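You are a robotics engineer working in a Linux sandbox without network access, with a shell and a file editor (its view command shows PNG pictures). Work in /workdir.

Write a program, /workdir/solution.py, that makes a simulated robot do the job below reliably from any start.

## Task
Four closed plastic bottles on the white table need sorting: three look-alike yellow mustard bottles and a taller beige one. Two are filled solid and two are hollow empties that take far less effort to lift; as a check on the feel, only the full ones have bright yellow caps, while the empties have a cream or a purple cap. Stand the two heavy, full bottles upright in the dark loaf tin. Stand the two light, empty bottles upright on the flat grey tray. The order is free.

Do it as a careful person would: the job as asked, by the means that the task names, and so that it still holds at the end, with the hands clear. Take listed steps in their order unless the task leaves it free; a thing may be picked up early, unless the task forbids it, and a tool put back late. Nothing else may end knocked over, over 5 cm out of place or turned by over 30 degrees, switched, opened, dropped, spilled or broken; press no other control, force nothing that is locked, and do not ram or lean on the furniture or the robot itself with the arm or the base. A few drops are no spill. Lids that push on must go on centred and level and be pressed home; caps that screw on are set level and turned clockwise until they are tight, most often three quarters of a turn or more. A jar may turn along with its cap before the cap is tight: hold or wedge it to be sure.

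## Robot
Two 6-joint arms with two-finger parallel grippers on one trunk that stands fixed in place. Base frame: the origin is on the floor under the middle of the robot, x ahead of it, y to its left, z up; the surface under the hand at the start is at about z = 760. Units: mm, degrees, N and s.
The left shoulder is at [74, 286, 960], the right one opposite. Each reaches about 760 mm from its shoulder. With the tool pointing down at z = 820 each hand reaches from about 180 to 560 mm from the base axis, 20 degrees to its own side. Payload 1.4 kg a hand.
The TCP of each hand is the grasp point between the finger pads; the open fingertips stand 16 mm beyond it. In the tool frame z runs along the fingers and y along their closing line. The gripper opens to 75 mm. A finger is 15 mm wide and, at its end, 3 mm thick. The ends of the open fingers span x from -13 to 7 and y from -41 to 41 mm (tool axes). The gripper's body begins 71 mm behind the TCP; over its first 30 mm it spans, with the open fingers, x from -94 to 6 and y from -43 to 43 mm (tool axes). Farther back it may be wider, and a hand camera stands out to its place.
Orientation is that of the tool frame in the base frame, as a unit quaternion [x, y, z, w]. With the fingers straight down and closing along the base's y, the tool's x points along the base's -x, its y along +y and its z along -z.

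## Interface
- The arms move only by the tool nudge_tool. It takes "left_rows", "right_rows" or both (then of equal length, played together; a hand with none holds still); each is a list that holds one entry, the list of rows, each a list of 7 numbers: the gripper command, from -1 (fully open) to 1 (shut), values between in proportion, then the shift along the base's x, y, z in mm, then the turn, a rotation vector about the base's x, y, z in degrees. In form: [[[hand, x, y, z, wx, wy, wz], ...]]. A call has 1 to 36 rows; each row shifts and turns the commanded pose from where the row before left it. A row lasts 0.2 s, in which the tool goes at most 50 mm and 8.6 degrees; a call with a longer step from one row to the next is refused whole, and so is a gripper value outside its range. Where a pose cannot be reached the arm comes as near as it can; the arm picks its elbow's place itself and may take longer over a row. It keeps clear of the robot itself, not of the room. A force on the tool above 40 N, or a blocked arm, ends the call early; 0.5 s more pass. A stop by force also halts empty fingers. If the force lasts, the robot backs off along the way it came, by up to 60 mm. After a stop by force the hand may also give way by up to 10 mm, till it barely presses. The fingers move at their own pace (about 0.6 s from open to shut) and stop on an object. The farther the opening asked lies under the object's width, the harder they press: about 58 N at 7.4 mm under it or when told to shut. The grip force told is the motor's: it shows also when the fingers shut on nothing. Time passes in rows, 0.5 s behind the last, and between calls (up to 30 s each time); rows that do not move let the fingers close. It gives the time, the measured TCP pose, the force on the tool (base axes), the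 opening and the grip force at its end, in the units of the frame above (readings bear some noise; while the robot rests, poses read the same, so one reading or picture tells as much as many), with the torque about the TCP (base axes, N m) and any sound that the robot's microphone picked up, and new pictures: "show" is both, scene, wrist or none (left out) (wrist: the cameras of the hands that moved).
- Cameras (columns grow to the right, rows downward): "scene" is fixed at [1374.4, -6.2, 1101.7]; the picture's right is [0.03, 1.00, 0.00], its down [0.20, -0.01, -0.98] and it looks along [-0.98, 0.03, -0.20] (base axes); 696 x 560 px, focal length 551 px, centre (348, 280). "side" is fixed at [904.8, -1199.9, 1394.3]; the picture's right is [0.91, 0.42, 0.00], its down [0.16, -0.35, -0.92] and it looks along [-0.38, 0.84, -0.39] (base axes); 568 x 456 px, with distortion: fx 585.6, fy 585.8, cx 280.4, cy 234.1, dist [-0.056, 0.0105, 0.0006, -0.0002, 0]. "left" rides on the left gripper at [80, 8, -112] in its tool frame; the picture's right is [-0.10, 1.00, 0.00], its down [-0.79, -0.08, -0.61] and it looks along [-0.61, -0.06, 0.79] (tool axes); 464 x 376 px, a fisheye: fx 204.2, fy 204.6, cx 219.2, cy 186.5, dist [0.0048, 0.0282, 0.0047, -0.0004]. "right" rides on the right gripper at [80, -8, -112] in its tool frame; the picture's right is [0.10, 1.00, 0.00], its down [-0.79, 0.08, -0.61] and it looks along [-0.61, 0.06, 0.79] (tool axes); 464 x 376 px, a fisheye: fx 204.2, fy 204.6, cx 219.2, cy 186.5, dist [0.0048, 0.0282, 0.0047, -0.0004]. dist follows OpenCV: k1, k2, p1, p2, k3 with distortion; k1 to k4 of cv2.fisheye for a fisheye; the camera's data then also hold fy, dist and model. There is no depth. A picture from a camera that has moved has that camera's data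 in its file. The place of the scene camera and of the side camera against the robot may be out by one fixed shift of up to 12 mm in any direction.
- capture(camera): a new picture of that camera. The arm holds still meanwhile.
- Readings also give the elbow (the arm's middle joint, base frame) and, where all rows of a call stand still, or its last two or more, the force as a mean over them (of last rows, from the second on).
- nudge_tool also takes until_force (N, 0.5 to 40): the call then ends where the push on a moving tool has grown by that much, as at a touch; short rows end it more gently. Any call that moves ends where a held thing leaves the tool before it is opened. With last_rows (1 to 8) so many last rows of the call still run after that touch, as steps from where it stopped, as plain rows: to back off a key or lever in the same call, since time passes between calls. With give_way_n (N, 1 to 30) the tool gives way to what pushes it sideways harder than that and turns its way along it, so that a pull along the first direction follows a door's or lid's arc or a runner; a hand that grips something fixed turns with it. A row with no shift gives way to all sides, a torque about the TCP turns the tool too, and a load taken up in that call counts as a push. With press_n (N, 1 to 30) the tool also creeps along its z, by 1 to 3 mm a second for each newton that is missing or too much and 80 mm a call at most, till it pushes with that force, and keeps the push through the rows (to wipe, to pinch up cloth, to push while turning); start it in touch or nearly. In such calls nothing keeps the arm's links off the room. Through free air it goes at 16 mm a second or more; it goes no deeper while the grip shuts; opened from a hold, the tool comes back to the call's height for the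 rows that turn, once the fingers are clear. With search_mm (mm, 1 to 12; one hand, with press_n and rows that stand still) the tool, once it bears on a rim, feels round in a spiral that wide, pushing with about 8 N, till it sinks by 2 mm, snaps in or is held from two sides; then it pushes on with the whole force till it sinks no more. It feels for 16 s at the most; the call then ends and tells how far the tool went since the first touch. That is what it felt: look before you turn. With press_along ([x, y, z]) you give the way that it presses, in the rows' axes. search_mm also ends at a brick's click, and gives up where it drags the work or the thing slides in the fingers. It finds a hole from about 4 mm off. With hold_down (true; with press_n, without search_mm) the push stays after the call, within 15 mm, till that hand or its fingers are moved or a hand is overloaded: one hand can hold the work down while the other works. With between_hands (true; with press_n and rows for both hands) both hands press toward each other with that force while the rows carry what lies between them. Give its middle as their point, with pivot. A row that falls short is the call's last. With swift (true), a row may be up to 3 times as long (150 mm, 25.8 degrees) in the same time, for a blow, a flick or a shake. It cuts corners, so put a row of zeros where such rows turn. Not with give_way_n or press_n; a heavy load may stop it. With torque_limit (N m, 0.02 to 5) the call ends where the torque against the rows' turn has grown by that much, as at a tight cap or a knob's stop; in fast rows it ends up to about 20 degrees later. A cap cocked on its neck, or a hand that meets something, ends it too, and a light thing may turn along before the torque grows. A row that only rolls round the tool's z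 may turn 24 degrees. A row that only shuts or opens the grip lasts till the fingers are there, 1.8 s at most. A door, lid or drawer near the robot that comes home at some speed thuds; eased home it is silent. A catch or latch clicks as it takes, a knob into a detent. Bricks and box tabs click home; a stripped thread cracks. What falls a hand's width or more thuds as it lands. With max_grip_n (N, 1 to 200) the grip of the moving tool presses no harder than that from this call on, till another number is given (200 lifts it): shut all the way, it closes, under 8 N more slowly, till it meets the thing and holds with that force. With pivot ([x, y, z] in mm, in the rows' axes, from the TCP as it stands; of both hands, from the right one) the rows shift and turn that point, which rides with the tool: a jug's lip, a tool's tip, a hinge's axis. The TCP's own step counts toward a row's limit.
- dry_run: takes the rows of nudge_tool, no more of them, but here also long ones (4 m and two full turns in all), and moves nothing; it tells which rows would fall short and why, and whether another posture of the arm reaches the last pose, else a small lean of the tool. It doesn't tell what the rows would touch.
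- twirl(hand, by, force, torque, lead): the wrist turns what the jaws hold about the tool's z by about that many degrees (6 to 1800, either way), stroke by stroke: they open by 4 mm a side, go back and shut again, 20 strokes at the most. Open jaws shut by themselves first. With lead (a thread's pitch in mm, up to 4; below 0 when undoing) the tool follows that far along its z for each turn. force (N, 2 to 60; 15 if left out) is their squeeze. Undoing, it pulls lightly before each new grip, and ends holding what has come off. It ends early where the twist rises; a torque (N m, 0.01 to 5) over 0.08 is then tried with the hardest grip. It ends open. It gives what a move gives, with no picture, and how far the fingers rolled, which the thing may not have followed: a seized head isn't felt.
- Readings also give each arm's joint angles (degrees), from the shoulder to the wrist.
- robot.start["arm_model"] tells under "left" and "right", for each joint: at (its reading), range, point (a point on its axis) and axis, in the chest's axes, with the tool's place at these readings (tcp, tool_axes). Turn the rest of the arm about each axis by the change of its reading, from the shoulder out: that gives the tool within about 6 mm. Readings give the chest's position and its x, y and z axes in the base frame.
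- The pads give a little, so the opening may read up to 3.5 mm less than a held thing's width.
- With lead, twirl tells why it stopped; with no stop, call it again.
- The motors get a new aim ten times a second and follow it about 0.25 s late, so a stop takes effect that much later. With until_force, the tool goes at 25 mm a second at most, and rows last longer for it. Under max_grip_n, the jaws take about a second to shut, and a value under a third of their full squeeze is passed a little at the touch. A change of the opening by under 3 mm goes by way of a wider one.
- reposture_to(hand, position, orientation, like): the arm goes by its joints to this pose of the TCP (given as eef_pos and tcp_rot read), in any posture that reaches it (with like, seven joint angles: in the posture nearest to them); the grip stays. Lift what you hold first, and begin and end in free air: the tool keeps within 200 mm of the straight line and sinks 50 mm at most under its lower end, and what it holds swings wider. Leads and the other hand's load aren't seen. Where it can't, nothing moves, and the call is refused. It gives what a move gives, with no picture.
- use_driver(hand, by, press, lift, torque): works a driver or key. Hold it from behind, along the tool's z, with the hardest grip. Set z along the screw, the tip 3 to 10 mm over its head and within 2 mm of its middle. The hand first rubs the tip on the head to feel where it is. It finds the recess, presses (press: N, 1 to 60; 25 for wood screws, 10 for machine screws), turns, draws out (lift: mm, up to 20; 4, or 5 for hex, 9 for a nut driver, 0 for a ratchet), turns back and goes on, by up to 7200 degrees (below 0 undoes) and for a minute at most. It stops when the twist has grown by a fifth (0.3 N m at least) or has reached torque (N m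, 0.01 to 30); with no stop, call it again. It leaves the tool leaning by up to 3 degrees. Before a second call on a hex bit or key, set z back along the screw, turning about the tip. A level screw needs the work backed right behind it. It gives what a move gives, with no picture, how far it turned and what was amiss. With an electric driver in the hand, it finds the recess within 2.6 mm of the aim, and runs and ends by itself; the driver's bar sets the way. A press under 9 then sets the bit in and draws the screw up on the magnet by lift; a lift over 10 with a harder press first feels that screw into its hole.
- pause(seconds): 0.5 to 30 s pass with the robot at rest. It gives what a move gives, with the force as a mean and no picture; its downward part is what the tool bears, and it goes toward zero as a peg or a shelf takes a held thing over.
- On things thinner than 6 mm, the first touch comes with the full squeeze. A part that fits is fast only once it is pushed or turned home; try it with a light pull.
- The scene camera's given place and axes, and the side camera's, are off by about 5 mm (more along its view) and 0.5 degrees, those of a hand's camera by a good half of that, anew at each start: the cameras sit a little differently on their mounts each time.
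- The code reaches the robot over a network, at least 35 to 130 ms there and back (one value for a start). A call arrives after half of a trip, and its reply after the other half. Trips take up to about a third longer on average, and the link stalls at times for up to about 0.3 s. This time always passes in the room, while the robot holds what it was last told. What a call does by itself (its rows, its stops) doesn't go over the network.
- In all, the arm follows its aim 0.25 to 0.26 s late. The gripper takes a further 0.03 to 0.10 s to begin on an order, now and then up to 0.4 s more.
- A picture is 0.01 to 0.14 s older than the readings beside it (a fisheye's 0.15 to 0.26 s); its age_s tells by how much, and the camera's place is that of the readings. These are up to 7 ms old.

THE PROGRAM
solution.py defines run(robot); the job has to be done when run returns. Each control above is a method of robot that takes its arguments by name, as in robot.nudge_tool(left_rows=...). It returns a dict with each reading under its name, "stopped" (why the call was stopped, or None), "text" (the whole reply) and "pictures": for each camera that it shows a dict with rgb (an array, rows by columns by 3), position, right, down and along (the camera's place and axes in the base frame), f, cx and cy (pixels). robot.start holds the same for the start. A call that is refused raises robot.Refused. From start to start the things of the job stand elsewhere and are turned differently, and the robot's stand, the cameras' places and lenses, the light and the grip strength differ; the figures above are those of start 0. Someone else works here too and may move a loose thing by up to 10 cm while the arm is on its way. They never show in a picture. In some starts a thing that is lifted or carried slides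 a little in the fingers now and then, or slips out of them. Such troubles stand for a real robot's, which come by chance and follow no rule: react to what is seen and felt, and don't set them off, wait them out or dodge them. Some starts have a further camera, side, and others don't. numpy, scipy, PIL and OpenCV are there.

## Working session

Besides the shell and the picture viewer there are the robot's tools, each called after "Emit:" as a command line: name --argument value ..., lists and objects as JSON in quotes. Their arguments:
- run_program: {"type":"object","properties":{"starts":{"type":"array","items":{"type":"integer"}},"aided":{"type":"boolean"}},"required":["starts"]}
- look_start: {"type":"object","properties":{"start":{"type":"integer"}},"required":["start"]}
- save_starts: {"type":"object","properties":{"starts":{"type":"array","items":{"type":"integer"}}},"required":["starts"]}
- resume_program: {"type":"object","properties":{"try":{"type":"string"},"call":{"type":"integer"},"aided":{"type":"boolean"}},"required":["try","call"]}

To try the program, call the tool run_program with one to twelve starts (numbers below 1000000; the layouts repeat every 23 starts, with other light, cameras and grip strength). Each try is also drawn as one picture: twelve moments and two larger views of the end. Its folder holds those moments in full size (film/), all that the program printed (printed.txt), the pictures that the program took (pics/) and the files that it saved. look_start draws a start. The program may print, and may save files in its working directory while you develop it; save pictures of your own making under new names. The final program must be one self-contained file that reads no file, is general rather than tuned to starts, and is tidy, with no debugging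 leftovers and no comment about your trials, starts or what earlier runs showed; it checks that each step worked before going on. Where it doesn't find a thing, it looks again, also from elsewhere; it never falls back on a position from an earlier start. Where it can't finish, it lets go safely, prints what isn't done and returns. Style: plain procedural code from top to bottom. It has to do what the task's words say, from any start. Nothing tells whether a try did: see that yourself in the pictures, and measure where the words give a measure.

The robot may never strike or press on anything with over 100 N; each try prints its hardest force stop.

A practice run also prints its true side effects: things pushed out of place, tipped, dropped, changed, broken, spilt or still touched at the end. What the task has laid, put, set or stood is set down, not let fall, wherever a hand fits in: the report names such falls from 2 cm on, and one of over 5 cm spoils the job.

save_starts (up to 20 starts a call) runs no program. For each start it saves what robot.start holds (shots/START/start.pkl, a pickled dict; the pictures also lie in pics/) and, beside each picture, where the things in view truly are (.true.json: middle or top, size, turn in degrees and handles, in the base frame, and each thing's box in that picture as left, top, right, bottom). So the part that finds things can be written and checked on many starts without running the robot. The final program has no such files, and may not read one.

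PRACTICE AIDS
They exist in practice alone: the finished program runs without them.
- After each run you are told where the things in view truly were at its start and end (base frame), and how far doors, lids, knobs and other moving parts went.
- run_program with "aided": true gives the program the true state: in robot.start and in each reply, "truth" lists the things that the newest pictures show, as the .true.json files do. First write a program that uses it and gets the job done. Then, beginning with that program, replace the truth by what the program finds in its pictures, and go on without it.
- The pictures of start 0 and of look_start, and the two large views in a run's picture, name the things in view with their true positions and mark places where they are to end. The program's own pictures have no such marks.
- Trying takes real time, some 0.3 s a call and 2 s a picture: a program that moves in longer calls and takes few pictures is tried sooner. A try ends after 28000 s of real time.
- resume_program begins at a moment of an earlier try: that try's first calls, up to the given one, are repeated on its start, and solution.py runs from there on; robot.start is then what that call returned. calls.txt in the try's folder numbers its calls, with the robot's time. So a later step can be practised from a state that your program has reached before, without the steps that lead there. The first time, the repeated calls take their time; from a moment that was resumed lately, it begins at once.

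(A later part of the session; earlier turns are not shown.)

```bash
cd /workdir/dev; cat p1_head.py p2_see.py
```

```text
"""Sort four bottles: the full ones into the loaf tin, the empty ones onto the tray.

The bottles, the tin and the tray are known shapes. Their outlines are fitted to the pictures of
all cameras together with the cameras' own places, which also tells where each hand truly is.
A bottle is taken by its cap, weighed, carried and set down, with a new look before every step.
Poses are 4 x 4 matrices in the base frame; lengths are in mm, angles in degrees, forces in N.
"""
import cv2
import numpy as np
from numpy.linalg import inv, norm
from scipy.linalg import block_diag
from scipy.spatial.distance import cdist
from scipy.spatial.transform import Rotation

TABLE = 760.0
FLOOR = 4.0  # height of the tin's and the tray's floor over the table
UP = np.array([0.0, 0.0, 1.0])
HANDS = ("left", "right")
SIDE = {"left": 1, "right": -1}
KINDS = ("tray", "tin", "tall", "mustard", "mustard", "mustard")
FULL_WEIGHT, EMPTY_WEIGHT = 5.0, 0.9
OPEN, SHUT = -1.0, 1.0
RANDOM = np.random.default_rng(0)


# ---------------------------------------------------------------- poses

def turn(vector):
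    return Rotation.from_rotvec(vector, degrees=True).as_matrix()


def pose(position, rotation):
    T = np.zeros(np.broadcast_shapes(np.shape(position)[:-1], np.shape(rotation)[:-2]) + (4, 4))
    T[..., :3, :3], T[..., :3, 3], T[..., 3, 3] = rotation, position, 1
    return T


def upright(x, y, yaw, height=0.0):
    return pose([x, y, TABLE + height], turn(yaw * UP))


def moved(T, step):
    """T shifted by step[:3] and turned about its own origin by step[3:], both in base axes."""
    return pose(T[..., :3, 3] + step[..., :3], turn(step[..., 3:]) @ T[..., :3, :3])


def step_between(A, B):
    rotation = Rotation.from_matrix(B[:3, :3] @ A[:3, :3].T)
    return np.r_[B[:3, 3] - A[:3, 3], rotation.as_rotvec(degrees=True)]


def carry_step(source, target):
    """The matrix that makes a rigid step about one point into the same step about another."""
    matrix = np.eye(6)
    matrix[:3, 3:] = np.radians(np.cross(np.eye(3), target - source)).T
    return matrix


def covariance(*spreads):
    return np.diag(np.square(np.hstack(spreads, dtype=float)))


def raised(T, height):
    return pose(T[..., :3, 3] + height * UP, T[..., :3, :3])


def to_base(T, points):
    return points @ np.swapaxes(T[..., :3, :3], -1, -2) + T[..., None, :3, 3]


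def to_local(T, points):
    return (points - T[:3, 3]) @ T[:3, :3]


def yaw_of(T):
    return np.degrees(np.arctan2(T[1, 0], T[0, 0]))


def tilt_of(T):
    return np.degrees(np.arccos(np.clip(T[..., 2, 2], -1, 1)))


def is_upright(T):
    return tilt_of(T) < 7


def tool_pose(numbers):
    """The pose for x, y, z, heading, roll and lean; the fingers lean from straight down toward the heading."""
    numbers = np.asarray(numbers, float)
    angles = numbers[..., 3:].reshape(-1, 3) * [1, 1, -1]
    rotation = Rotation.from_euler("ZXY", angles, degrees=True).as_matrix() * [-1, 1, -1]
    return pose(numbers[..., :3], rotation.reshape(numbers.shape[:-1] + (3, 3)))


def tool_numbers(T):
    angles = Rotation.from_matrix(T[:3, :3] * [-1, 1, -1]).as_euler("ZXY", degrees=True)
    return np.r_[T[:3, 3], angles * [1, 1, -1]]


def ramp(x, zero, one):
    return np.clip((x - zero) / (one - zero), 0, 1)


def evolve(cost, low, high, count):
    """The numbers between low and high with the least cost, and that cost."""
    low, high = np.array(low, float), np.array(high, float)
    samples = np.r_[[(low + high) / 2], RANDOM.uniform(low, high, (4 * count, len(low)))]
    for generation in range(12):
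        costs = cost(samples)
        elite = samples[np.argsort(costs)[:count // 10]]
        noise = RANDOM.laplace(size=(9 * len(elite), len(low))) * (high - low) * 0.08 * 0.72 ** generation
        samples = np.r_[elite, np.clip(np.repeat(elite, 9, 0) + noise, low, high)]
    return elite[0], costs.min()


# ---------------------------------------------------------------- shapes

def ovals(colour, *rings):
    return [(z, a, b, 0.76 * a, 0.76 * b, colour) for z, a, b in rings]


def discs(colour, *rings):
    return [(z, r, r, r, r, colour) for z, r in rings]


def oblongs(colour, *rings):
    return [(z, a, b, r, r, colour) for z, a, b, r in rings]


# A shape is a stack of rings: height, half length, half width, the corner's two radii, colour.
RINGS = {
    "mustard": ovals("yellow", (0, 41, 23.6), (4, 44.2, 26.2), (14, 45, 26.2), (35, 44, 25.5),
                     (55, 41.4, 24.3), (70, 41, 24), (88, 43.3, 25.5), (108, 45, 26.4),
                     (125, 42.3, 25.3), (136, 36.4, 22.1), (144, 25.6, 18.1))
    + discs("cap", (150, 17), (151, 18.7), (163.5, 18.7), (164.5, 13), (170, 11.3), (186, 4.5)),
    "tall": ovals("beige", (0, 44, 26.5), (5, 48.7, 29.7), (40, 48.8, 29.6), (80, 49.2, 30.1),
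                  (115, 49.1, 30.5), (130, 46.1, 28.5), (160, 35.8, 22), (190, 26, 15.9),
                  (219, 16.5, 12.5)) + discs("purple", (220, 18.5), (246, 19)),
    "tin": oblongs("shadow", (0, 103, 43, 9), (5, 108, 48, 11))
    + oblongs("dark", (35, 112.5, 52.3, 11), (66, 117, 57, 11))
    + oblongs("rim", (67, 124.5, 65, 17), (70, 125, 65, 17), (70, 116, 56, 11))
    + oblongs("dark", (35, 110, 50, 11), (FLOOR, 103, 43, 9)),
    "tray": oblongs("tray", (18, 179, 134, 49), (21, 179, 134, 49)),
}
# For keeping clear, each is a few blocks: half length, half width, corner radius, bottom, top.
BLOCKS = {
    "mustard": [(45, 26.5, 21, 0, 140), (19, 19, 19, 140, 186)],
    "tall": [(49.5, 30.5, 24, 0, 150), (38, 25, 21, 150, 200), (21, 19, 19, 200, 246)],
    "tin": [(125, 65, 15, 0, 70)],
    "tray": [(180, 135, 45, 0, 22)],
}
HOLLOW = {"tin": (104, 44, 9), "tray": (162, 117, 38), "table": (110, 260, 30)}
GRIP_HEIGHT = {"mustard": 151.5, "tall": 222.0}


def build_mesh(rings):
    n = 7 if rings[0][1] > 80 else 0
    edge = np.linspace(0, 1, n + 1, endpoint=False)[1:]
    along, across = np.r_[np.ones(n + 7), edge[::-1]], np.r_[edge, np.ones(n + 7)]
    angle = np.radians(np.r_[np.zeros(n), np.linspace(0, 90, 7), np.full(n, 90)])
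    points = []
    for z, a, b, ra, rb, _ in rings:
        x = along * (a - ra + 0.05) + ra * np.cos(angle)
        y = across * (b - rb + 0.05) + rb * np.sin(angle)
        x, y = np.r_[x, -x[::-1]], np.r_[y, y[::-1]]
        points.append(np.c_[np.r_[x, -x], np.r_[y, -y], np.full(2 * len(x), z)])
    V = np.array([points[0] * [0.001, 0.001, 1]] + points + [points[-1] * [0.001, 0.001, 1]])
    W = np.roll(V, -1, 1)
    normals = np.cross(W[1:] - V[:-1], V[1:] - W[:-1])
    return {"points": V, "next": W, "normals": normals / norm(normals, axis=2, keepdims=True),
            "middles": (V[:-1] + V[1:] + W[:-1] + W[1:]) / 4,
            "colours": np.array([ring[5] for ring in rings[:1] + rings])}


MESHES = {kind: build_mesh(rings) for kind, rings in RINGS.items()}


def outside_oblong(points, a, b, radius):
    x, y = np.abs(points[..., 0]) - a + radius, np.abs(points[..., 1]) - b + radius
    return np.hypot(np.maximum(x, 0), np.maximum(y, 0)) + np.minimum(np.maximum(x, y), 0) - radius


def distance_to(things, points):
    """Distance of each point from the nearest of the things; below zero inside."""
    nearest = np.full(points.shape[:-1], 500.0)
    for thing in things:
        p = to_local(thing["pose"], points)
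        for a, b, radius, bottom, top in BLOCKS[thing["kind"]]:
            side = outside_oblong(p, a, b, radius)
            end = np.maximum(bottom - p[..., 2], p[..., 2] - top)
            gap = np.hypot(np.maximum(side, 0), np.maximum(end, 0))
            nearest = np.minimum(nearest, gap + np.minimum(np.maximum(side, end), 0))
    return nearest


def ground_under(things, T):
    """What a bottle at this pose is over: the tray, the tin or the bare table."""
    for place in things:
        if place["kind"] in HOLLOW and outside_oblong(to_local(place["pose"], T[:3, 3]), *HOLLOW[place["kind"]]) < 0:
            return place["kind"]
    return "table"


def standing(things, kind, T):
    """The pose nearest to T in which a thing of this kind stands on what is under it."""
    return upright(T[0, 3], T[1, 3], yaw_of(T), FLOOR * (kind not in HOLLOW and ground_under(things, T) != "table"))


# ---------------------------------------------------------------- the arms

FOOT = {hand: np.array([60.0, 300.0 * SIDE[hand], 960.0]) for hand in HANDS}
UPPER_ARM, FOREARM, WRIST_LINK, ELBOW_OFFSET = 264.0, 252.2, 73.4, 13.8
WRIST = np.array([-44.0, 0.0, -167.0])  # where the last two joints' axes cross, in the tool frame
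FINGERTIP = np.array([7.0, 39.5, 16.0])
HAND_MIDDLE = np.array([[-35.0, 0.0, -115.0]])
STIFFNESS = np.array([80, 80, 80, 11, 11, 11]) * 1000.0  # N mm per radian
JOINT_LOW, JOINT_HIGH = np.array([-120, -45, 26, -85, -85, -118]), np.array([120, 115, 165, 88, 85, 118])
# Balls that cover the gripper and its camera, and one open finger: x, y, z, radius.
BODY_BALLS = np.array([[-20, 0, -85, 28], [-68, 0, -85, 28], [-44, 0, -125, 38], [-44, 0, -167, 45],
                       [35, 0, -112, 18], [80, 0, -112, 24]], float)
FINGER_BALLS = np.array([[-3, 40, 5, 12], [-16, 46, -24, 22], [-20, 52, -60, 26], [-62, 52, -62, 28]], float)
# The readings come from the motors. The true tool pose differs by faults that are learnt from the pictures:
# the foot's pose, each joint's zero, each joint's droop under the hand, and a rest in the tool's frame.
FAULTS = covariance([6, 6, 6, 0.7, 0.7, 0.1], [0.5, 0.4, 0.3, 2.5, 1.3, 2.3],
                    [0, 0.1, 0.1, 0.4, 0.4, 0.4], [2.8, 2.8, 2.8, 0.3, 0.3, 0.3])
FAULT_DRIFT = covariance(np.zeros(18), [1, 1, 1, 0.3, 0.3, 0.3])


def solve_arm(hand, T):
    """Joint angles, a point on each joint's axis and the axes, for tool poses T."""
    fingers = T[..., :3, 2]
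    wrist = T[..., :3, 3] + T[..., :3, :3] @ WRIST
    foot = FOOT[hand]
    out = (wrist - foot) * [1, 1, 0]
    out /= norm(out, axis=-1, keepdims=True)
    across = np.cross(UP, out)

    def in_plane(angle):
        return np.sin(angle)[..., None] * out + np.cos(angle)[..., None] * UP

    slope = np.arctan2((fingers * out).sum(-1), fingers[..., 2]) % (2 * np.pi)
    shoulder, knuckle = foot + 20 * out, wrist - WRIST_LINK * in_plane(slope)
    span = knuckle - shoulder
    cosine = ((span ** 2).sum(-1) - UPPER_ARM ** 2 - FOREARM ** 2) / (2 * UPPER_ARM * FOREARM)
    bend = np.arccos(np.clip(cosine, -1, 1))
    lift = (np.arctan2((span * out).sum(-1), span[..., 2])
            - np.arctan2(FOREARM * np.sin(bend), UPPER_ARM + FOREARM * np.cos(bend)))
    elbow = bend + np.radians(ELBOW_OFFSET) - 3 * np.maximum(cosine - 1, 0)
    swivel = np.cross(across, in_plane(slope))
    roll = np.arctan2((np.cross(swivel, T[..., :3, 0]) * fingers).sum(-1), (swivel * T[..., :3, 0]).sum(-1))
    angles = np.stack([np.arctan2(out[..., 1], out[..., 0]), lift, elbow, slope - lift - elbow,
                       np.arcsin(np.clip((fingers * across).sum(-1), -1, 1)), roll], -1)
    points = np.stack([foot + 0 * out, shoulder, shoulder + UPPER_ARM * in_plane(lift), knuckle, wrist, wrist], -2)
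    return np.degrees(angles), points, np.stack([UP + 0 * out, across, across, across, swivel, fingers], -2)


def arm_balls(hand, T, opening):
    """Middles and radii of balls that cover the arm at tool poses T."""
    _, points, axes = solve_arm(hand, T)
    finger = FINGER_BALLS - [0, (75 - opening) / 2, 0, 0]
    gripper = np.r_[BODY_BALLS, finger, finger * [1, -1, 1, 1]]
    part = np.array([[0.25], [0.5], [0.75], [1.0]])
    links = [points[..., None, i, :] * (1 - part) + points[..., None, i + 1, :] * part for i in (1, 2)]
    motor = points[..., None, 4, :] - 40 * axes[..., None, 4, :]
    middles = np.concatenate([to_base(T, gripper[:, :3]), motor] + links, -2)
    return middles, np.r_[gripper[:, 3], 38, np.full(8, 44)]


def joint_steps(hand, T):
    """The tool's step for a degree of each joint, and each joint's lever on a weight at the TCP."""
    _, points, axes = solve_arm(hand, T)
    swing = np.cross(axes, T[:3, 3] - points)
    return np.c_[np.radians(swing), axes].T, swing[:, 2]


def sag(hand, T, weight):
    """The step by which a weight in the fingers bends the soft arm."""
    steps, levers = joint_steps(hand, T)
    return steps @ np.degrees(-weight * levers / STIFFNESS)


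def fault_steps(hand, T):
    """The step from the read tool pose T toward the true one, for a unit of each of the arm's faults."""
    steps, _ = joint_steps(hand, T)
    droop = (carry_step(T[:3, 3], to_base(T, HAND_MIDDLE)[0]) @ steps)[2]
    return np.c_[carry_step(FOOT[hand], T[:3, 3]), steps, steps * droop, block_diag(T[:3, :3], T[:3, :3])]


def read_pose(world, hand):
    reading = world["reading"]
    return pose(reading[hand + "_eef_pos"], Rotation.from_quat(reading[hand + "_tcp_rot"]).as_matrix())


def true_pose(world, hand):
    T = read_pose(world, hand)
    return moved(T, fault_steps(hand, T) @ world[hand]["faults"])


def as_read(world, hand, goal):
    """What the tool's pose will read when it truly is at the goal."""
    T = goal
    for _ in range(4):
        T = moved(goal, -fault_steps(hand, T) @ world[hand]["faults"])
    return T


# ---------------------------------------------------------------- pictures

def project(view, points):
    picture = view["picture"]
    x, y, z = np.moveaxis(to_local(view["pose"], points), -1, 0)
    k = picture.get("dist", np.zeros(5))
    if picture.get("model") == "fisheye":
        r = np.hypot(x, y) + 1e-9
        angle = np.minimum(np.arctan2(r, z), 1.6)
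        scale = angle * np.polyval([k[3], k[2], k[1], k[0], 1], angle ** 2) / r
    else:
        z = np.maximum(z, 30)
        scale = np.polyval([k[4], k[1], k[0], 1], np.minimum((x * x + y * y) / z ** 2, 1.5)) / z
    return np.stack([picture["cx"] + picture["f"] * scale * x,
                     picture["cy"] + picture.get("fy", picture["f"]) * scale * y], -1)


def pixel_at(image, spots):
    columns = np.clip(np.rint(spots[..., 0]), 0, image.shape[1] - 1).astype(int)
    return image[np.clip(np.rint(spots[..., 1]), 0, image.shape[0] - 1).astype(int), columns]


def blend_at(image, spots):
    return cv2.remap(image, spots.astype(np.float32), None, cv2.INTER_LINEAR, borderMode=cv2.BORDER_REPLICATE)


def camera_pose(picture):
    axes = np.array([picture["right"], picture["down"], picture["along"]]).T
    return pose(picture["position"], Rotation.from_matrix(axes).as_matrix())


def colour_maps(image):
    """For each colour, how well each pixel matches it; the table is (1, 1, 1) in the image."""
    red, green, blue = cv2.split(cv2.GaussianBlur(image, (0, 0), 0.6))
    green, blue = green / (red + 0.01), blue / (red + 0.01)
    yellow = ramp(blue, 0.56, 0.42) * ramp(green, 0.66, 0.73) * ramp(red, 0.15, 0.25)
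    pale = ramp(blue, 0.92, 0.85) * ramp(blue, 0.42, 0.54) * ramp(green, 0.78, 0.84) * ramp(red, 0.35, 0.48)
    purple = ramp(green, 0.86, 0.76) * ramp(blue - green, 0, 0.08)
    plain = ramp(blue, 0.72, 0.82) * ramp(green, 0.84, 0.91)
    with_labels = np.zeros(red.shape, np.uint8)
    borders = cv2.findContours((yellow > 0.5).astype(np.uint8), cv2.RETR_EXTERNAL, cv2.CHAIN_APPROX_SIMPLE)[0]
< truncated lines 348-433 >
...f outline(view, thing):
    """Points of the thing's outline, their pixels, outward directions in the picture and colours."""
    mesh, T = MESHES[thing["kind"]], thing["pose"]
    V, N = mesh["points"], mesh["normals"]
    front, _ = facing(view, thing)
    k, j = np.nonzero(front != np.roll(front, 1, 1))
    m, n = np.nonzero(front[1:] != front[:-1])
    starts = to_base(T, np.r_[V[k, j], V[m + 1, n]])
    ends = to_base(T, np.r_[V[k + 1, j], mesh["next"][m + 1, n]])
    normals = np.r_[N[k, j] + N[k, j - 1], N[m, n] + N[m + 1, n]] @ T[:3, :3].T
    lengths = norm(project(view, starts) - project(view, ends), axis=1) + 1e-6
    run = np.cumsum(np.r_[0, lengths])
    marks = np.arange(0.001, run[-1], max(3.0, run[-1] / 400))
    i = np.searchsorted(run, marks) - 1
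    points = starts[i] + ((marks - run[i]) / lengths[i])[:, None] * (ends - starts)[i]
    spots = project(view, points)
    tangents = project(view, points + 0.01 * (ends - starts)[i]) - spots
    outward = tangents[:, ::-1] * [1, -1] / (norm(tangents, axis=1, keepdims=True) + 1e-12)
    outward *= np.sign(((project(view, points + normals[i]) - spots) * outward).sum(1))[:, None]
    return points, spots, outward, mesh["colours"][np.r_[k, m + front[m + 1, n]][i]]


def find_edges(view, things, reach):
    """For each thing's visible outline points: how far out the real edge lies, and how surely."""
    owner, depth = render(view, things)
    kinds = np.array([thing["kind"] for thing in things] + [""])
    found = []
    for index, thing in enumerate(things):
        points, spots, outward, colours = outline(view, thing)
        beyond = spots + 2 * outward
        seen = ((pixel_at(owner, spots - outward) == index) & (kinds[pixel_at(owner, beyond)] != thing["kind"])
                & (pixel_at(depth, beyond) > norm(points - view["pose"][:3, 3], axis=1))
                & (pixel_at(view["blind"], spots) == 0) & (colours != "shadow"))
        if not seen.any():
            continue
        points, spots, outward, colours = points[seen], spots[seen], outward[seen], colours[seen]
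        steps = np.arange(-reach - 2, reach + 3)
        lines = spots[:, None] + steps[:, None] * outward[:, None]
        match = np.zeros(lines.shape[:2])
        for colour in np.unique(colours):
            match[colours == colour] = blend_at(view["maps"][colour], lines[colours == colour])
        rgb = blend_at(view["image"], lines)
        slope = norm(rgb[:, 2:] - rgb[:, :-2], axis=2)
        before, here, after = slope[:, :-2], slope[:, 1:-1], slope[:, 2:]
        sure = (np.clip(match[:, :-4] - match[:, 4:], 0, 1) * (here >= before) * (here >= after)
                * (pixel_at(view["blind"], lines[:, 2:-2]) == 0))
        best = np.arange(len(points)), (sure * np.sqrt(here) * np.exp(-0.7 * (steps[2:-2] / reach) ** 2)).argmax(1)
        fine = 0.5 * (before - after) / np.minimum(before - 2 * here + after, -1e-6)
        found.append((index, points, spots, outward, steps[best[1] + 2] + np.clip(fine[best], -0.5, 0.5),
                      sure[best] * ramp(here[best], 0.03, 0.15)))
    return found


def fit(views, things, reaches=(12, 8, 5, 3, 3)):
    """Move things and cameras, each within its doubt of its guess, till outlines meet edges."""
    items = things + views
    stiffness = block_diag(*[inv(item["doubt"]) for item in items])
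    for reach in reaches:
        rows, offsets, weights = [np.zeros((0, len(stiffness)))], [[]], [[]]
        ties = np.eye(len(stiffness))
        for number, view in enumerate(views, len(things)):
            for index, thing in enumerate(things):
                if thing["hand"] == view["name"]:
                    thing["guess"] = view["pose"] @ thing["from camera"]
                    ties[6 * index:6 * index + 6, 6 * number:6 * number + 6] = -carry_step(
                        view["pose"][:3, 3], thing["pose"][:3, 3])
            for index, points, spots, outward, offset, weight in find_edges(view, things, reach):
                pull = np.stack([((project(view, points + 0.1 * axis) - spots) * outward).sum(1) * 10
                                 for axis in np.eye(3)], 1)
                row = np.zeros((len(points), len(stiffness)))
                for i, sign in ((index, 1), (number, -1)):
                    lever = points - items[i]["pose"][:3, 3]
                    row[:, 6 * i:6 * i + 6] = sign * np.c_[pull, np.radians(np.cross(lever, pull))]
                rows.append(row)
                offsets.append(offset)
                weights.append(weight)
        J, offsets, weights = np.concatenate(rows), np.concatenate(offsets), np.concatenate(weights)
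        strain = np.concatenate([step_between(item["guess"], item["pose"]) for item in items])
        change = np.zeros(len(stiffness))
        for scale in reach / np.array([1, 2, 3, 4]):
            trust = 0.5 * weights / (1 + ((offsets - J @ change) / scale) ** 2) ** 2
            normal = (J.T * trust) @ J + ties.T @ stiffness @ ties
            change = np.linalg.solve(normal, J.T @ (trust * offsets) - ties.T @ stiffness @ strain)
        for item, step in zip(items, change.reshape(-1, 6)):
            item["pose"] = moved(item["pose"], step)
    remaining = inv(normal).reshape(len(items), 6, len(items), 6)
    for number, item in enumerate(items):
        item["doubt left"] = remaining[number, :, number]


def support(views, things):
    """For each thing, how many points of its outline lie on a real edge, and how many are in sight."""
    hits, counts = np.zeros((2, len(things)))
    for view in views:
        for index, _, _, _, offset, weight in find_edges(view, things, 3):
            hits[index] += ((weight > 0.2) & (np.abs(offset) < 1.5)).sum()
            counts[index] += len(offset)
    return hits, counts


def aimed(view, things, reach=40):
    """The camera's pose, turned so that the things' silhouettes cover their colours as well as they can."""
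    owner, _ = render(view, things)
    overlap = 0
    for kind in set(thing["kind"] for thing in things):
        shape = np.isin(owner, [i for i, thing in enumerate(things) if thing["kind"] == kind]).astype(np.float32)
        evidence = np.pad((view["maps"][kind] - 0.3) * (view["blind"] == 0), reach).astype(np.float32)
        overlap += cv2.matchTemplate(evidence, shape - cv2.GaussianBlur(shape, (0, 0), 6), cv2.TM_CCORR)
    shift = np.arange(-reach, reach + 1)
    right, down = np.array(cv2.minMaxLoc(overlap - 0.02 * (shift ** 2 + shift[:, None] ** 2))[3]) - reach
    return view["pose"] @ pose([0, 0, 0], turn(np.degrees([down, -right, 0]) / view["picture"]["f"]))


# ---------------------------------------------------------------- finding things

CELL = 10
CORNER, FAR_CORNER = np.array([130, -760, TABLE + 5]), np.array([1000, 860, TABLE + 250])
GRID = np.stack(np.meshgrid(*map(np.arange, CORNER, FAR_CORNER, [CELL] * 3), indexing="ij"), -1)
# How far a held bottle or a hand's camera may be from its guess: three shifts, three turns.
PINCHED = covariance(1, 1, 1.5, 1.5, 1.5, 1.5)
LOST = covariance(15, 15, 15, 4, 4, 4)


def guessed(T, shift, twist):
    """A guess for a loose thing with this much doubt; one that stands can only slide and turn on its ground."""
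    lift, tip = (0.05, 0.05) if is_upright(T) else (shift, twist)
    return {"pose": T, "guess": T, "doubt": covariance(shift, shift, lift, tip, tip, twist)}


def cell_votes(views, kind, others):
    """For each cell over the table, how much the pictures speak for a thing of this kind in it, beside the others."""
    cells = GRID[:, :, :BLOCKS[kind][-1][-1] // CELL + 1]
    votes = np.zeros(cells.shape[:3])
    kinds = np.array([other["kind"] for other in others] + [""])
    for view in views:
        maps = view["maps"]
        vote = 2 * maps[kind] - 1 + np.maximum(np.maximum(maps["mustard"], maps["tall"]) - maps[kind], 0)
        owner, depth = render(view, others)
        spots = project(view, cells)
        hidden = pixel_at(depth, spots) < norm(cells - view["pose"][:3, 3], axis=-1) - 10
        votes += pixel_at(vote * (view["blind"] == 0) * (kinds[owner] != kind), spots) * ~hidden
    votes[distance_to([other for other in others if other["kind"] not in HOLLOW], cells) < 0] = -2
    return votes


def search(votes, kind, fallen=False):
    """The pose, standing or fallen, in which a thing of this kind gathers the most votes."""
    points = RANDOM.uniform([-180, -135, 0], [180, 135, 246], (20000, 3))
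    points = points[distance_to([{"kind": kind, "pose": np.eye(4)}], points) < -3][:150]

    def poses(numbers):
        T = pose([0, 0, 0], Rotation.from_euler("ZYZ", numbers[..., 3:], degrees=True).as_matrix())
        turned = to_base(T, points)
        T[..., :3, 3] = numbers[..., :3] - turned.mean(-2) * (1 - UP) - turned.min(-2) * UP
        return T

    def cost(numbers):
        cells = np.rint((to_base(poses(numbers), points) - CORNER) / CELL).astype(int)
        return -votes.flat[np.ravel_multi_index(np.moveaxis(cells, -1, 0), votes.shape, mode="clip")].mean(-1)

    low = np.r_[CORNER[:2], TABLE + 3, -180, 15 * fallen, 0]
    high = np.r_[FAR_CORNER[:2], TABLE + 3 + 70 * fallen, 180, 100 * fallen, 180 * fallen]
    return poses(evolve(cost, low, high, 3000)[0])


def likely_poses(views, kind, others, fallen):
    """Poses from which to fit a thing that has to be found anew, turned and, if it may have fallen, end for end."""
    votes = cell_votes(views, kind, others)
    starts = [standing(others, kind, search(votes, kind))]
    if fallen:
        T = search(votes, kind, fallen)
        starts += [T, T @ pose(GRIP_HEIGHT[kind] * UP, turn([180, 0, 0]))]
    return [T @ pose([0, 0, 0], turn(yaw * UP)) for T in starts for yaw in (0, 60, 120)]


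def doubtful(views, things, share, needed=0):
    """Indices of the things with less than this share of their outline on edges, or with too few edge points."""
    hits, counts = support(views, things)
    return list(np.nonzero((hits + 12 < share * (counts + 12)) | (hits < needed))[0])


def astray(view, things, share):
    """Whether a hand's picture as a whole has less than this share of the outlines on edges."""
    hits, counts = support([view], things)
    return view["name"] in HANDS and hits.sum() + 12 < share * (counts.sum() + 12)


def explanations(views, things):
    """Changes, each to one of the fitted things or views, that might make the outlines match better."""
    suspects, missing = doubtful(views, things, 0.62, 30), doubtful(views, things, 0.55, 30)
    for index, thing in enumerate(things):
        step = step_between(thing["guess"], thing["pose"])
        if index in suspects or step @ inv(thing["doubt"]) @ step > 4:
            if thing["hand"]:
                yield index, {"doubt": 16 * thing["doubt"]}
                continue
            fallen = index in missing and thing["kind"] not in HOLLOW
            for T in [thing["pose"]] + likely_poses(views, thing["kind"], things[:index] + things[index + 1:], fallen):
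                yield index, guessed(T, 50, 30)
    for number, view in enumerate(views, len(things)):
        if astray(view, things, 0.62):
            starts = [moved(view["guess"], shift) for shift in 18 * np.r_[np.eye(6)[:3], -np.eye(6)[:3], [[0] * 6]]]
            for T in [view["pose"]] + [aimed(dict(view, pose=start), things) for start in starts]:
                yield number, {"pose": T, "doubt": LOST}


def trial(views, things, number, change):
    """Fit copies of the things and views after a change to one; give the copies and how well they match."""
    items = [dict(item) for item in things + views]
    items[number].update(change)
    fit(items[len(things):], items[:len(things)])
    hits, counts = support(items[len(things):], items[:len(things)])
    return items, (hits - 0.4 * counts).sum()


def settle(views, things):
    """Fit the things and views, and adopt one explanation after another while that makes them match better."""
    outcome, best = trial(views, things, 0, {})
    for _ in range(6):
        options = [(*trial(views, things, number, change), number)
                   for number, change in explanations(outcome[len(things):], outcome[:len(things)])]
        if max([match for _, match, _ in options], default=best) < best + 10:
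            break
        outcome, best, number = max(options, key=lambda option: option[1])
        (things + views)[number].update(outcome[number])
    for item, fitted in zip(things + views, outcome):
        item.update(fitted)


def find_all(views):
    """All six things from scratch, while the hands' cameras are still only roughly known."""
    things = []
    for kind in KINDS:
        found = standing(things, kind, search(cell_votes(views, kind, things), kind))
        things.append(dict(guessed(found, 50, 30), kind=kind, hand=None, tries=0, dropped=False))
        if len(things) >= 3:
            for view in views:
                if view["name"] in HANDS:
                    view["pose"] = aimed(view, things)
            fit(views, things, (12, 8, 5))
    fit(views, things, (20, 14, 8))
    settle(views, things)
    return things


def read_caps(views, things):
    """Note how pale each mustard bottle's cap is: the share of blue in it."""
    owners = [render(view, things)[0] for view in views]
    for index, thing in enumerate(things):
        if thing["kind"] == "mustard":
            cap = to_base(thing["pose"], np.mgrid[-4:5:4, -4:5:4, 158:175:4].reshape(3, -1).T)
            samples = [thing.get("paleness", 0.42)]
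            for view, owner in zip(views, owners):
                spots = project(view, cap)
                seen = (pixel_at(owner, spots) == index) & (pixel_at(view["blind"], spots) == 0)
                red, _, blue = pixel_at(view["image"], spots[seen]).T
                samples.extend(blue / (red + 0.01))
            thing["paleness"] = np.median(samples)


def calibrate_mount(camera, views):
    """Shift a hand camera on its mount till the open fingertips appear where its pictures show them."""
    lightest = np.max([view["image"][..., 0] for view in views], 0)
    view = dict(views[0], pose=camera["mount"])
    tips = FINGERTIP * [[1, 1, 1], [1, -1, 1]]
    spots = project(view, tips)
    window = np.mgrid[-16:16:0.25, -14:24:0.25].T
    offsets = []
    for spot in spots:
        _, blobs = cv2.connectedComponents((blend_at(lightest, spot + window) < 0.47).astype(np.uint8))
        finger = (blobs == np.bincount(blobs[-1], blobs[-1] > 0).argmax()) & (blobs > 0)
        top = finger.any(1).argmax()
        if not 4 < top < 110 or finger[top + 3].sum() > 32:
            return
        offsets += [window[top + 3][finger[top + 3], 0].mean(), window[top, 0, 1] - 0.4]
    J = np.stack([(project(view, tips - axis) - spots).ravel() for axis in np.eye(3)], 1)
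    shift = np.linalg.solve(J.T @ J + 0.08 * np.eye(3), J.T @ offsets)
    camera["mount"] = moved(camera["mount"], np.r_[shift, 0, 0, 0])
```

```bash
cd /workdir/dev; sed -n 40,130p p2_see.py; cat p3_look.py
```

```text
    with_labels = np.zeros(red.shape, np.uint8)
    borders = cv2.findContours((yellow > 0.5).astype(np.uint8), cv2.RETR_EXTERNAL, cv2.CHAIN_APPROX_SIMPLE)[0]
    cv2.drawContours(with_labels, borders, -1, 1, -1)
    maps = {"yellow": np.minimum(yellow + 0.6 * pale, 1), "cap": np.minimum(yellow + pale, 1),
            "beige": np.minimum(pale + purple, 1), "purple": purple,
            "dark": plain * ramp(red, 0.62, 0.5), "rim": plain * ramp(red, 0.82, 0.62)}
    maps["mustard"] = np.maximum(yellow, with_labels)
    maps["tall"] = maps["beige"] * (1 - maps["mustard"])
    maps["tin"] = maps["dark"] * ramp(blue, 0.8, 0.88)
    maps["tray"] = plain * ramp(red, 0.86, 0.72) * ramp(red, 0.34, 0.52) * ramp(blue, 0.86, 0.94)
    return maps


def guess_camera(world, view):
    """Set the view's camera to its likely pose, with the doubt in that."""
    camera = world[view["name"]]
    if view["name"] in HANDS:
        steps = fault_steps(view["name"], view["read"])
        tool = moved(view["read"], steps @ camera["faults"])
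        T = tool @ camera["mount"]
        view["steps"] = carry_step(tool[:3, 3], T[:3, 3]) @ steps
        view.update(pose=T, guess=T, doubt=view["steps"] @ camera["doubt"] @ view["steps"].T)
    else:
        view.update(pose=camera["pose"], guess=camera["pose"], doubt=camera["doubt"])


def make_view(world, name, picture):
    """A picture with its camera's likely pose, its colour maps and the pixels that tell nothing."""
    view = {"name": name, "picture": picture}
    if name in HANDS:
        view["read"] = read_pose(world, name)
    guess_camera(world, view)
    rgb = picture["rgb"].astype(np.float32)
    height, width = rgb.shape[:2]
    blind = np.ones((height, width), np.uint8)
    blind[2:-2, 2:-2] = 0
    if picture.get("model") == "fisheye":
        rows, columns = np.mgrid[:height, :width]
        blind[np.hypot(columns - width / 2, rows - height / 2) > width / 2 - 6] = 1
    if "white" not in world[name]:
        spots = project(view, np.mgrid[350:900:15, -450:600:15, TABLE:TABLE + 1].reshape(3, -1).T)
        cloth = pixel_at(rgb, spots[pixel_at(blind, spots) == 0])
        world[name]["white"] = np.median(cloth[cloth.min(1) >= np.percentile(cloth.min(1), 70)], 0)
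    view["image"] = rgb / world[name]["white"]
    view["maps"] = colour_maps(view["image"])
    arms = np.zeros_like(blind)
    for hand in HANDS:
        middles, radii = arm_balls(hand, true_pose(world, hand), world["reading"][hand + "_opening"])
        ahead = to_local(view["pose"], middles)
        for spot, radius, place in zip(project(view, middles), radii, ahead):
            if norm(place) > radius + 35 and place[2] > 0:
                size = 1.15 * picture["f"] * (radius + 4) / norm(place)
                cv2.circle(arms, tuple(int(v) for v in spot), int(size), 1, -1)
    if name in HANDS:
        gap = np.array([[7, 1, 16], [7, -1, 16], [7, -1, -40], [7, 1, -40]]) * [1, world["reading"][name + "_opening"] / 2, 1]
        cv2.fillConvexPoly(arms, project(view, to_base(true_pose(world, name), gap)).astype(np.int32), 0)
    view["blind"] = blind | cv2.dilate(arms & (view["maps"]["dark"] > 0.5), np.ones((5, 5), np.uint8))
    return view


def facing(view, thing):
    """Which faces of the thing's mesh look toward the camera, and how far off they are."""
    mesh = MESHES[thing["kind"]]
    rays = to_local(thing["pose"], view["pose"][:3, 3]) - mesh["middles"]
    return (rays * mesh["normals"]).sum(2) > 0, norm(rays, axis=2)


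def render(view, things):
    """For each pixel, the index of the thing that it shows (-1 for none) and its distance."""
    corners, depths, owners = [np.zeros((1, 4, 2))], [[1e5]], [[-1]]
    for index, thing in enumerate(things):
        front, depth = facing(view, thing)
        if thing["kind"] in HOLLOW:
            depth[-1] += 300
        a = project(view, to_base(thing["pose"], MESHES[thing["kind"]]["points"]))
        b = np.roll(a, -1, 1)
        corners.append(np.stack([a[:-1], b[:-1], b[1:], a[1:]], 2)[front])
        depths.append(depth[front])
        owners.append(np.full(front.sum(), index))
    corners = np.rint(np.clip(np.concatenate(corners), -2000, 2000) * 8).astype(np.int32)
    depths, owners = np.concatenate(depths), np.concatenate(owners)
    faces = np.zeros(view["blind"].shape, np.int32)
    for face in np.argsort(-depths)[1:]:
        cv2.fillConvexPoly(faces, corners[face], int(face), cv2.LINE_8, 3)
    return owners[faces], depths[faces]


def outline(view, thing):
    """Points of the thing's outline, their pixels, outward directions in the picture and colours."""
    mesh, T = MESHES[thing["kind"]], thing["pose"]
    V, N = mesh["points"], mesh["normals"]
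# ---------------------------------------------------------------- keeping track

def new_world(robot):
    world = {"robot": robot, "reading": robot.start, "cameras": list(robot.start["pictures"]), "things": []}
    for name, picture in robot.start["pictures"].items():
        if name in HANDS:
            world[name] = {"mount": inv(read_pose(world, name)) @ camera_pose(picture), "faults": np.zeros(24),
                           "doubt": FAULTS, "grip": OPEN, "load": 0.0, "held": None, "hold": np.eye(4)}
        else:
            world[name] = {"pose": camera_pose(picture), "doubt": covariance(9, 9, 9, 0.5, 0.5, 0.5)}
    return world


def take_view(world, name):
    return make_view(world, name, world["robot"].capture(camera=name)["pictures"][name])


def keep_camera(world, view):
    """Take over what a fit has told of a fixed camera's place or of an arm's faults."""
    camera = world[view["name"]]
    if view["name"] not in HANDS:
        camera.update(pose=view["pose"], doubt=covariance(0.3, 0.3, 0.3, 0.02, 0.02, 0.02))
        return
    tool, steps = view["pose"] @ inv(camera["mount"]), fault_steps(view["name"], view["read"])
    to_tool = carry_step(view["pose"][:3, 3], tool[:3, 3])
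    before, after = steps @ camera["doubt"] @ steps.T, to_tool @ view["doubt left"] @ to_tool.T
    gain = camera["doubt"] @ steps.T @ inv(before)
    camera["faults"] = camera["faults"] + gain @ (step_between(view["read"], tool) - steps @ camera["faults"])
    camera["doubt"] = camera["doubt"] + gain @ (after - before) @ gain.T + FAULT_DRIFT


def judge_bottles(world):
    """Take the two bottles for full that feel heaviest, as far as they were lifted, and have the yellowest caps."""
    def heaviness(bottle):
        return (bottle.get("weight", 2.7) - 2.7) / 2 + (0.42 - bottle.get("paleness", 0.62)) / 0.2

    for rank, bottle in enumerate(sorted(world["things"][2:], key=heaviness)):
        bottle["full"] = rank >= 2


def conclude(world, views):
    """Take over the outcome of a fit; tell whether the pictures of all cameras bear it out."""
    things = world["things"]
    steady = [view for view in views if not astray(view, things, 0.5)]
    for view in steady:
        keep_camera(world, view)
    unsure = doubtful(views, things, 0.45)
    for index, thing in enumerate(things):
        thing["sure"] = index not in unsure
        if thing["hand"]:
            world[thing["hand"]]["hold"] = inv(true_pose(world, thing["hand"])) @ thing["pose"]
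        elif is_upright(thing["pose"]):
            thing["pose"] = standing(things, thing["kind"], thing["pose"])
    if not any(thing["hand"] for thing in things):
        read_caps(steady, things)
        judge_bottles(world)
    return not unsure and len(steady) == len(views)


def expect(world):
    """Guess that the things are where they were, or where the hand that holds one has taken it."""
    for thing in world["things"]:
        thing.update(guessed(thing["pose"], 3, 3), before=thing["pose"], hand=None)
        for hand in HANDS:
            if world[hand]["held"] is thing:
                tool = true_pose(world, hand)
                T = tool @ world[hand]["hold"]
                to_foot = carry_step(tool[:3, 3], T[:3, 3])
                thing.update(pose=T, doubt=to_foot @ PINCHED @ to_foot.T, hand=hand)
                thing["from camera"] = inv(world[hand]["mount"]) @ world[hand]["hold"]


def has_moved(thing):
    step = step_between(thing["before"], thing["pose"])
    return not thing["hand"] and (norm(step[:3]) > 12 or norm(step[3:]) > 12)


def look(world):
    """Bring the world up to date from all cameras; tell whether all is clearly seen and nothing has moved."""
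    things, views = world["things"], [take_view(world, name) for name in world["cameras"]]
    expect(world)
    settle(views, things)
    return conclude(world, views) and not any(has_moved(thing) for thing in things)
```

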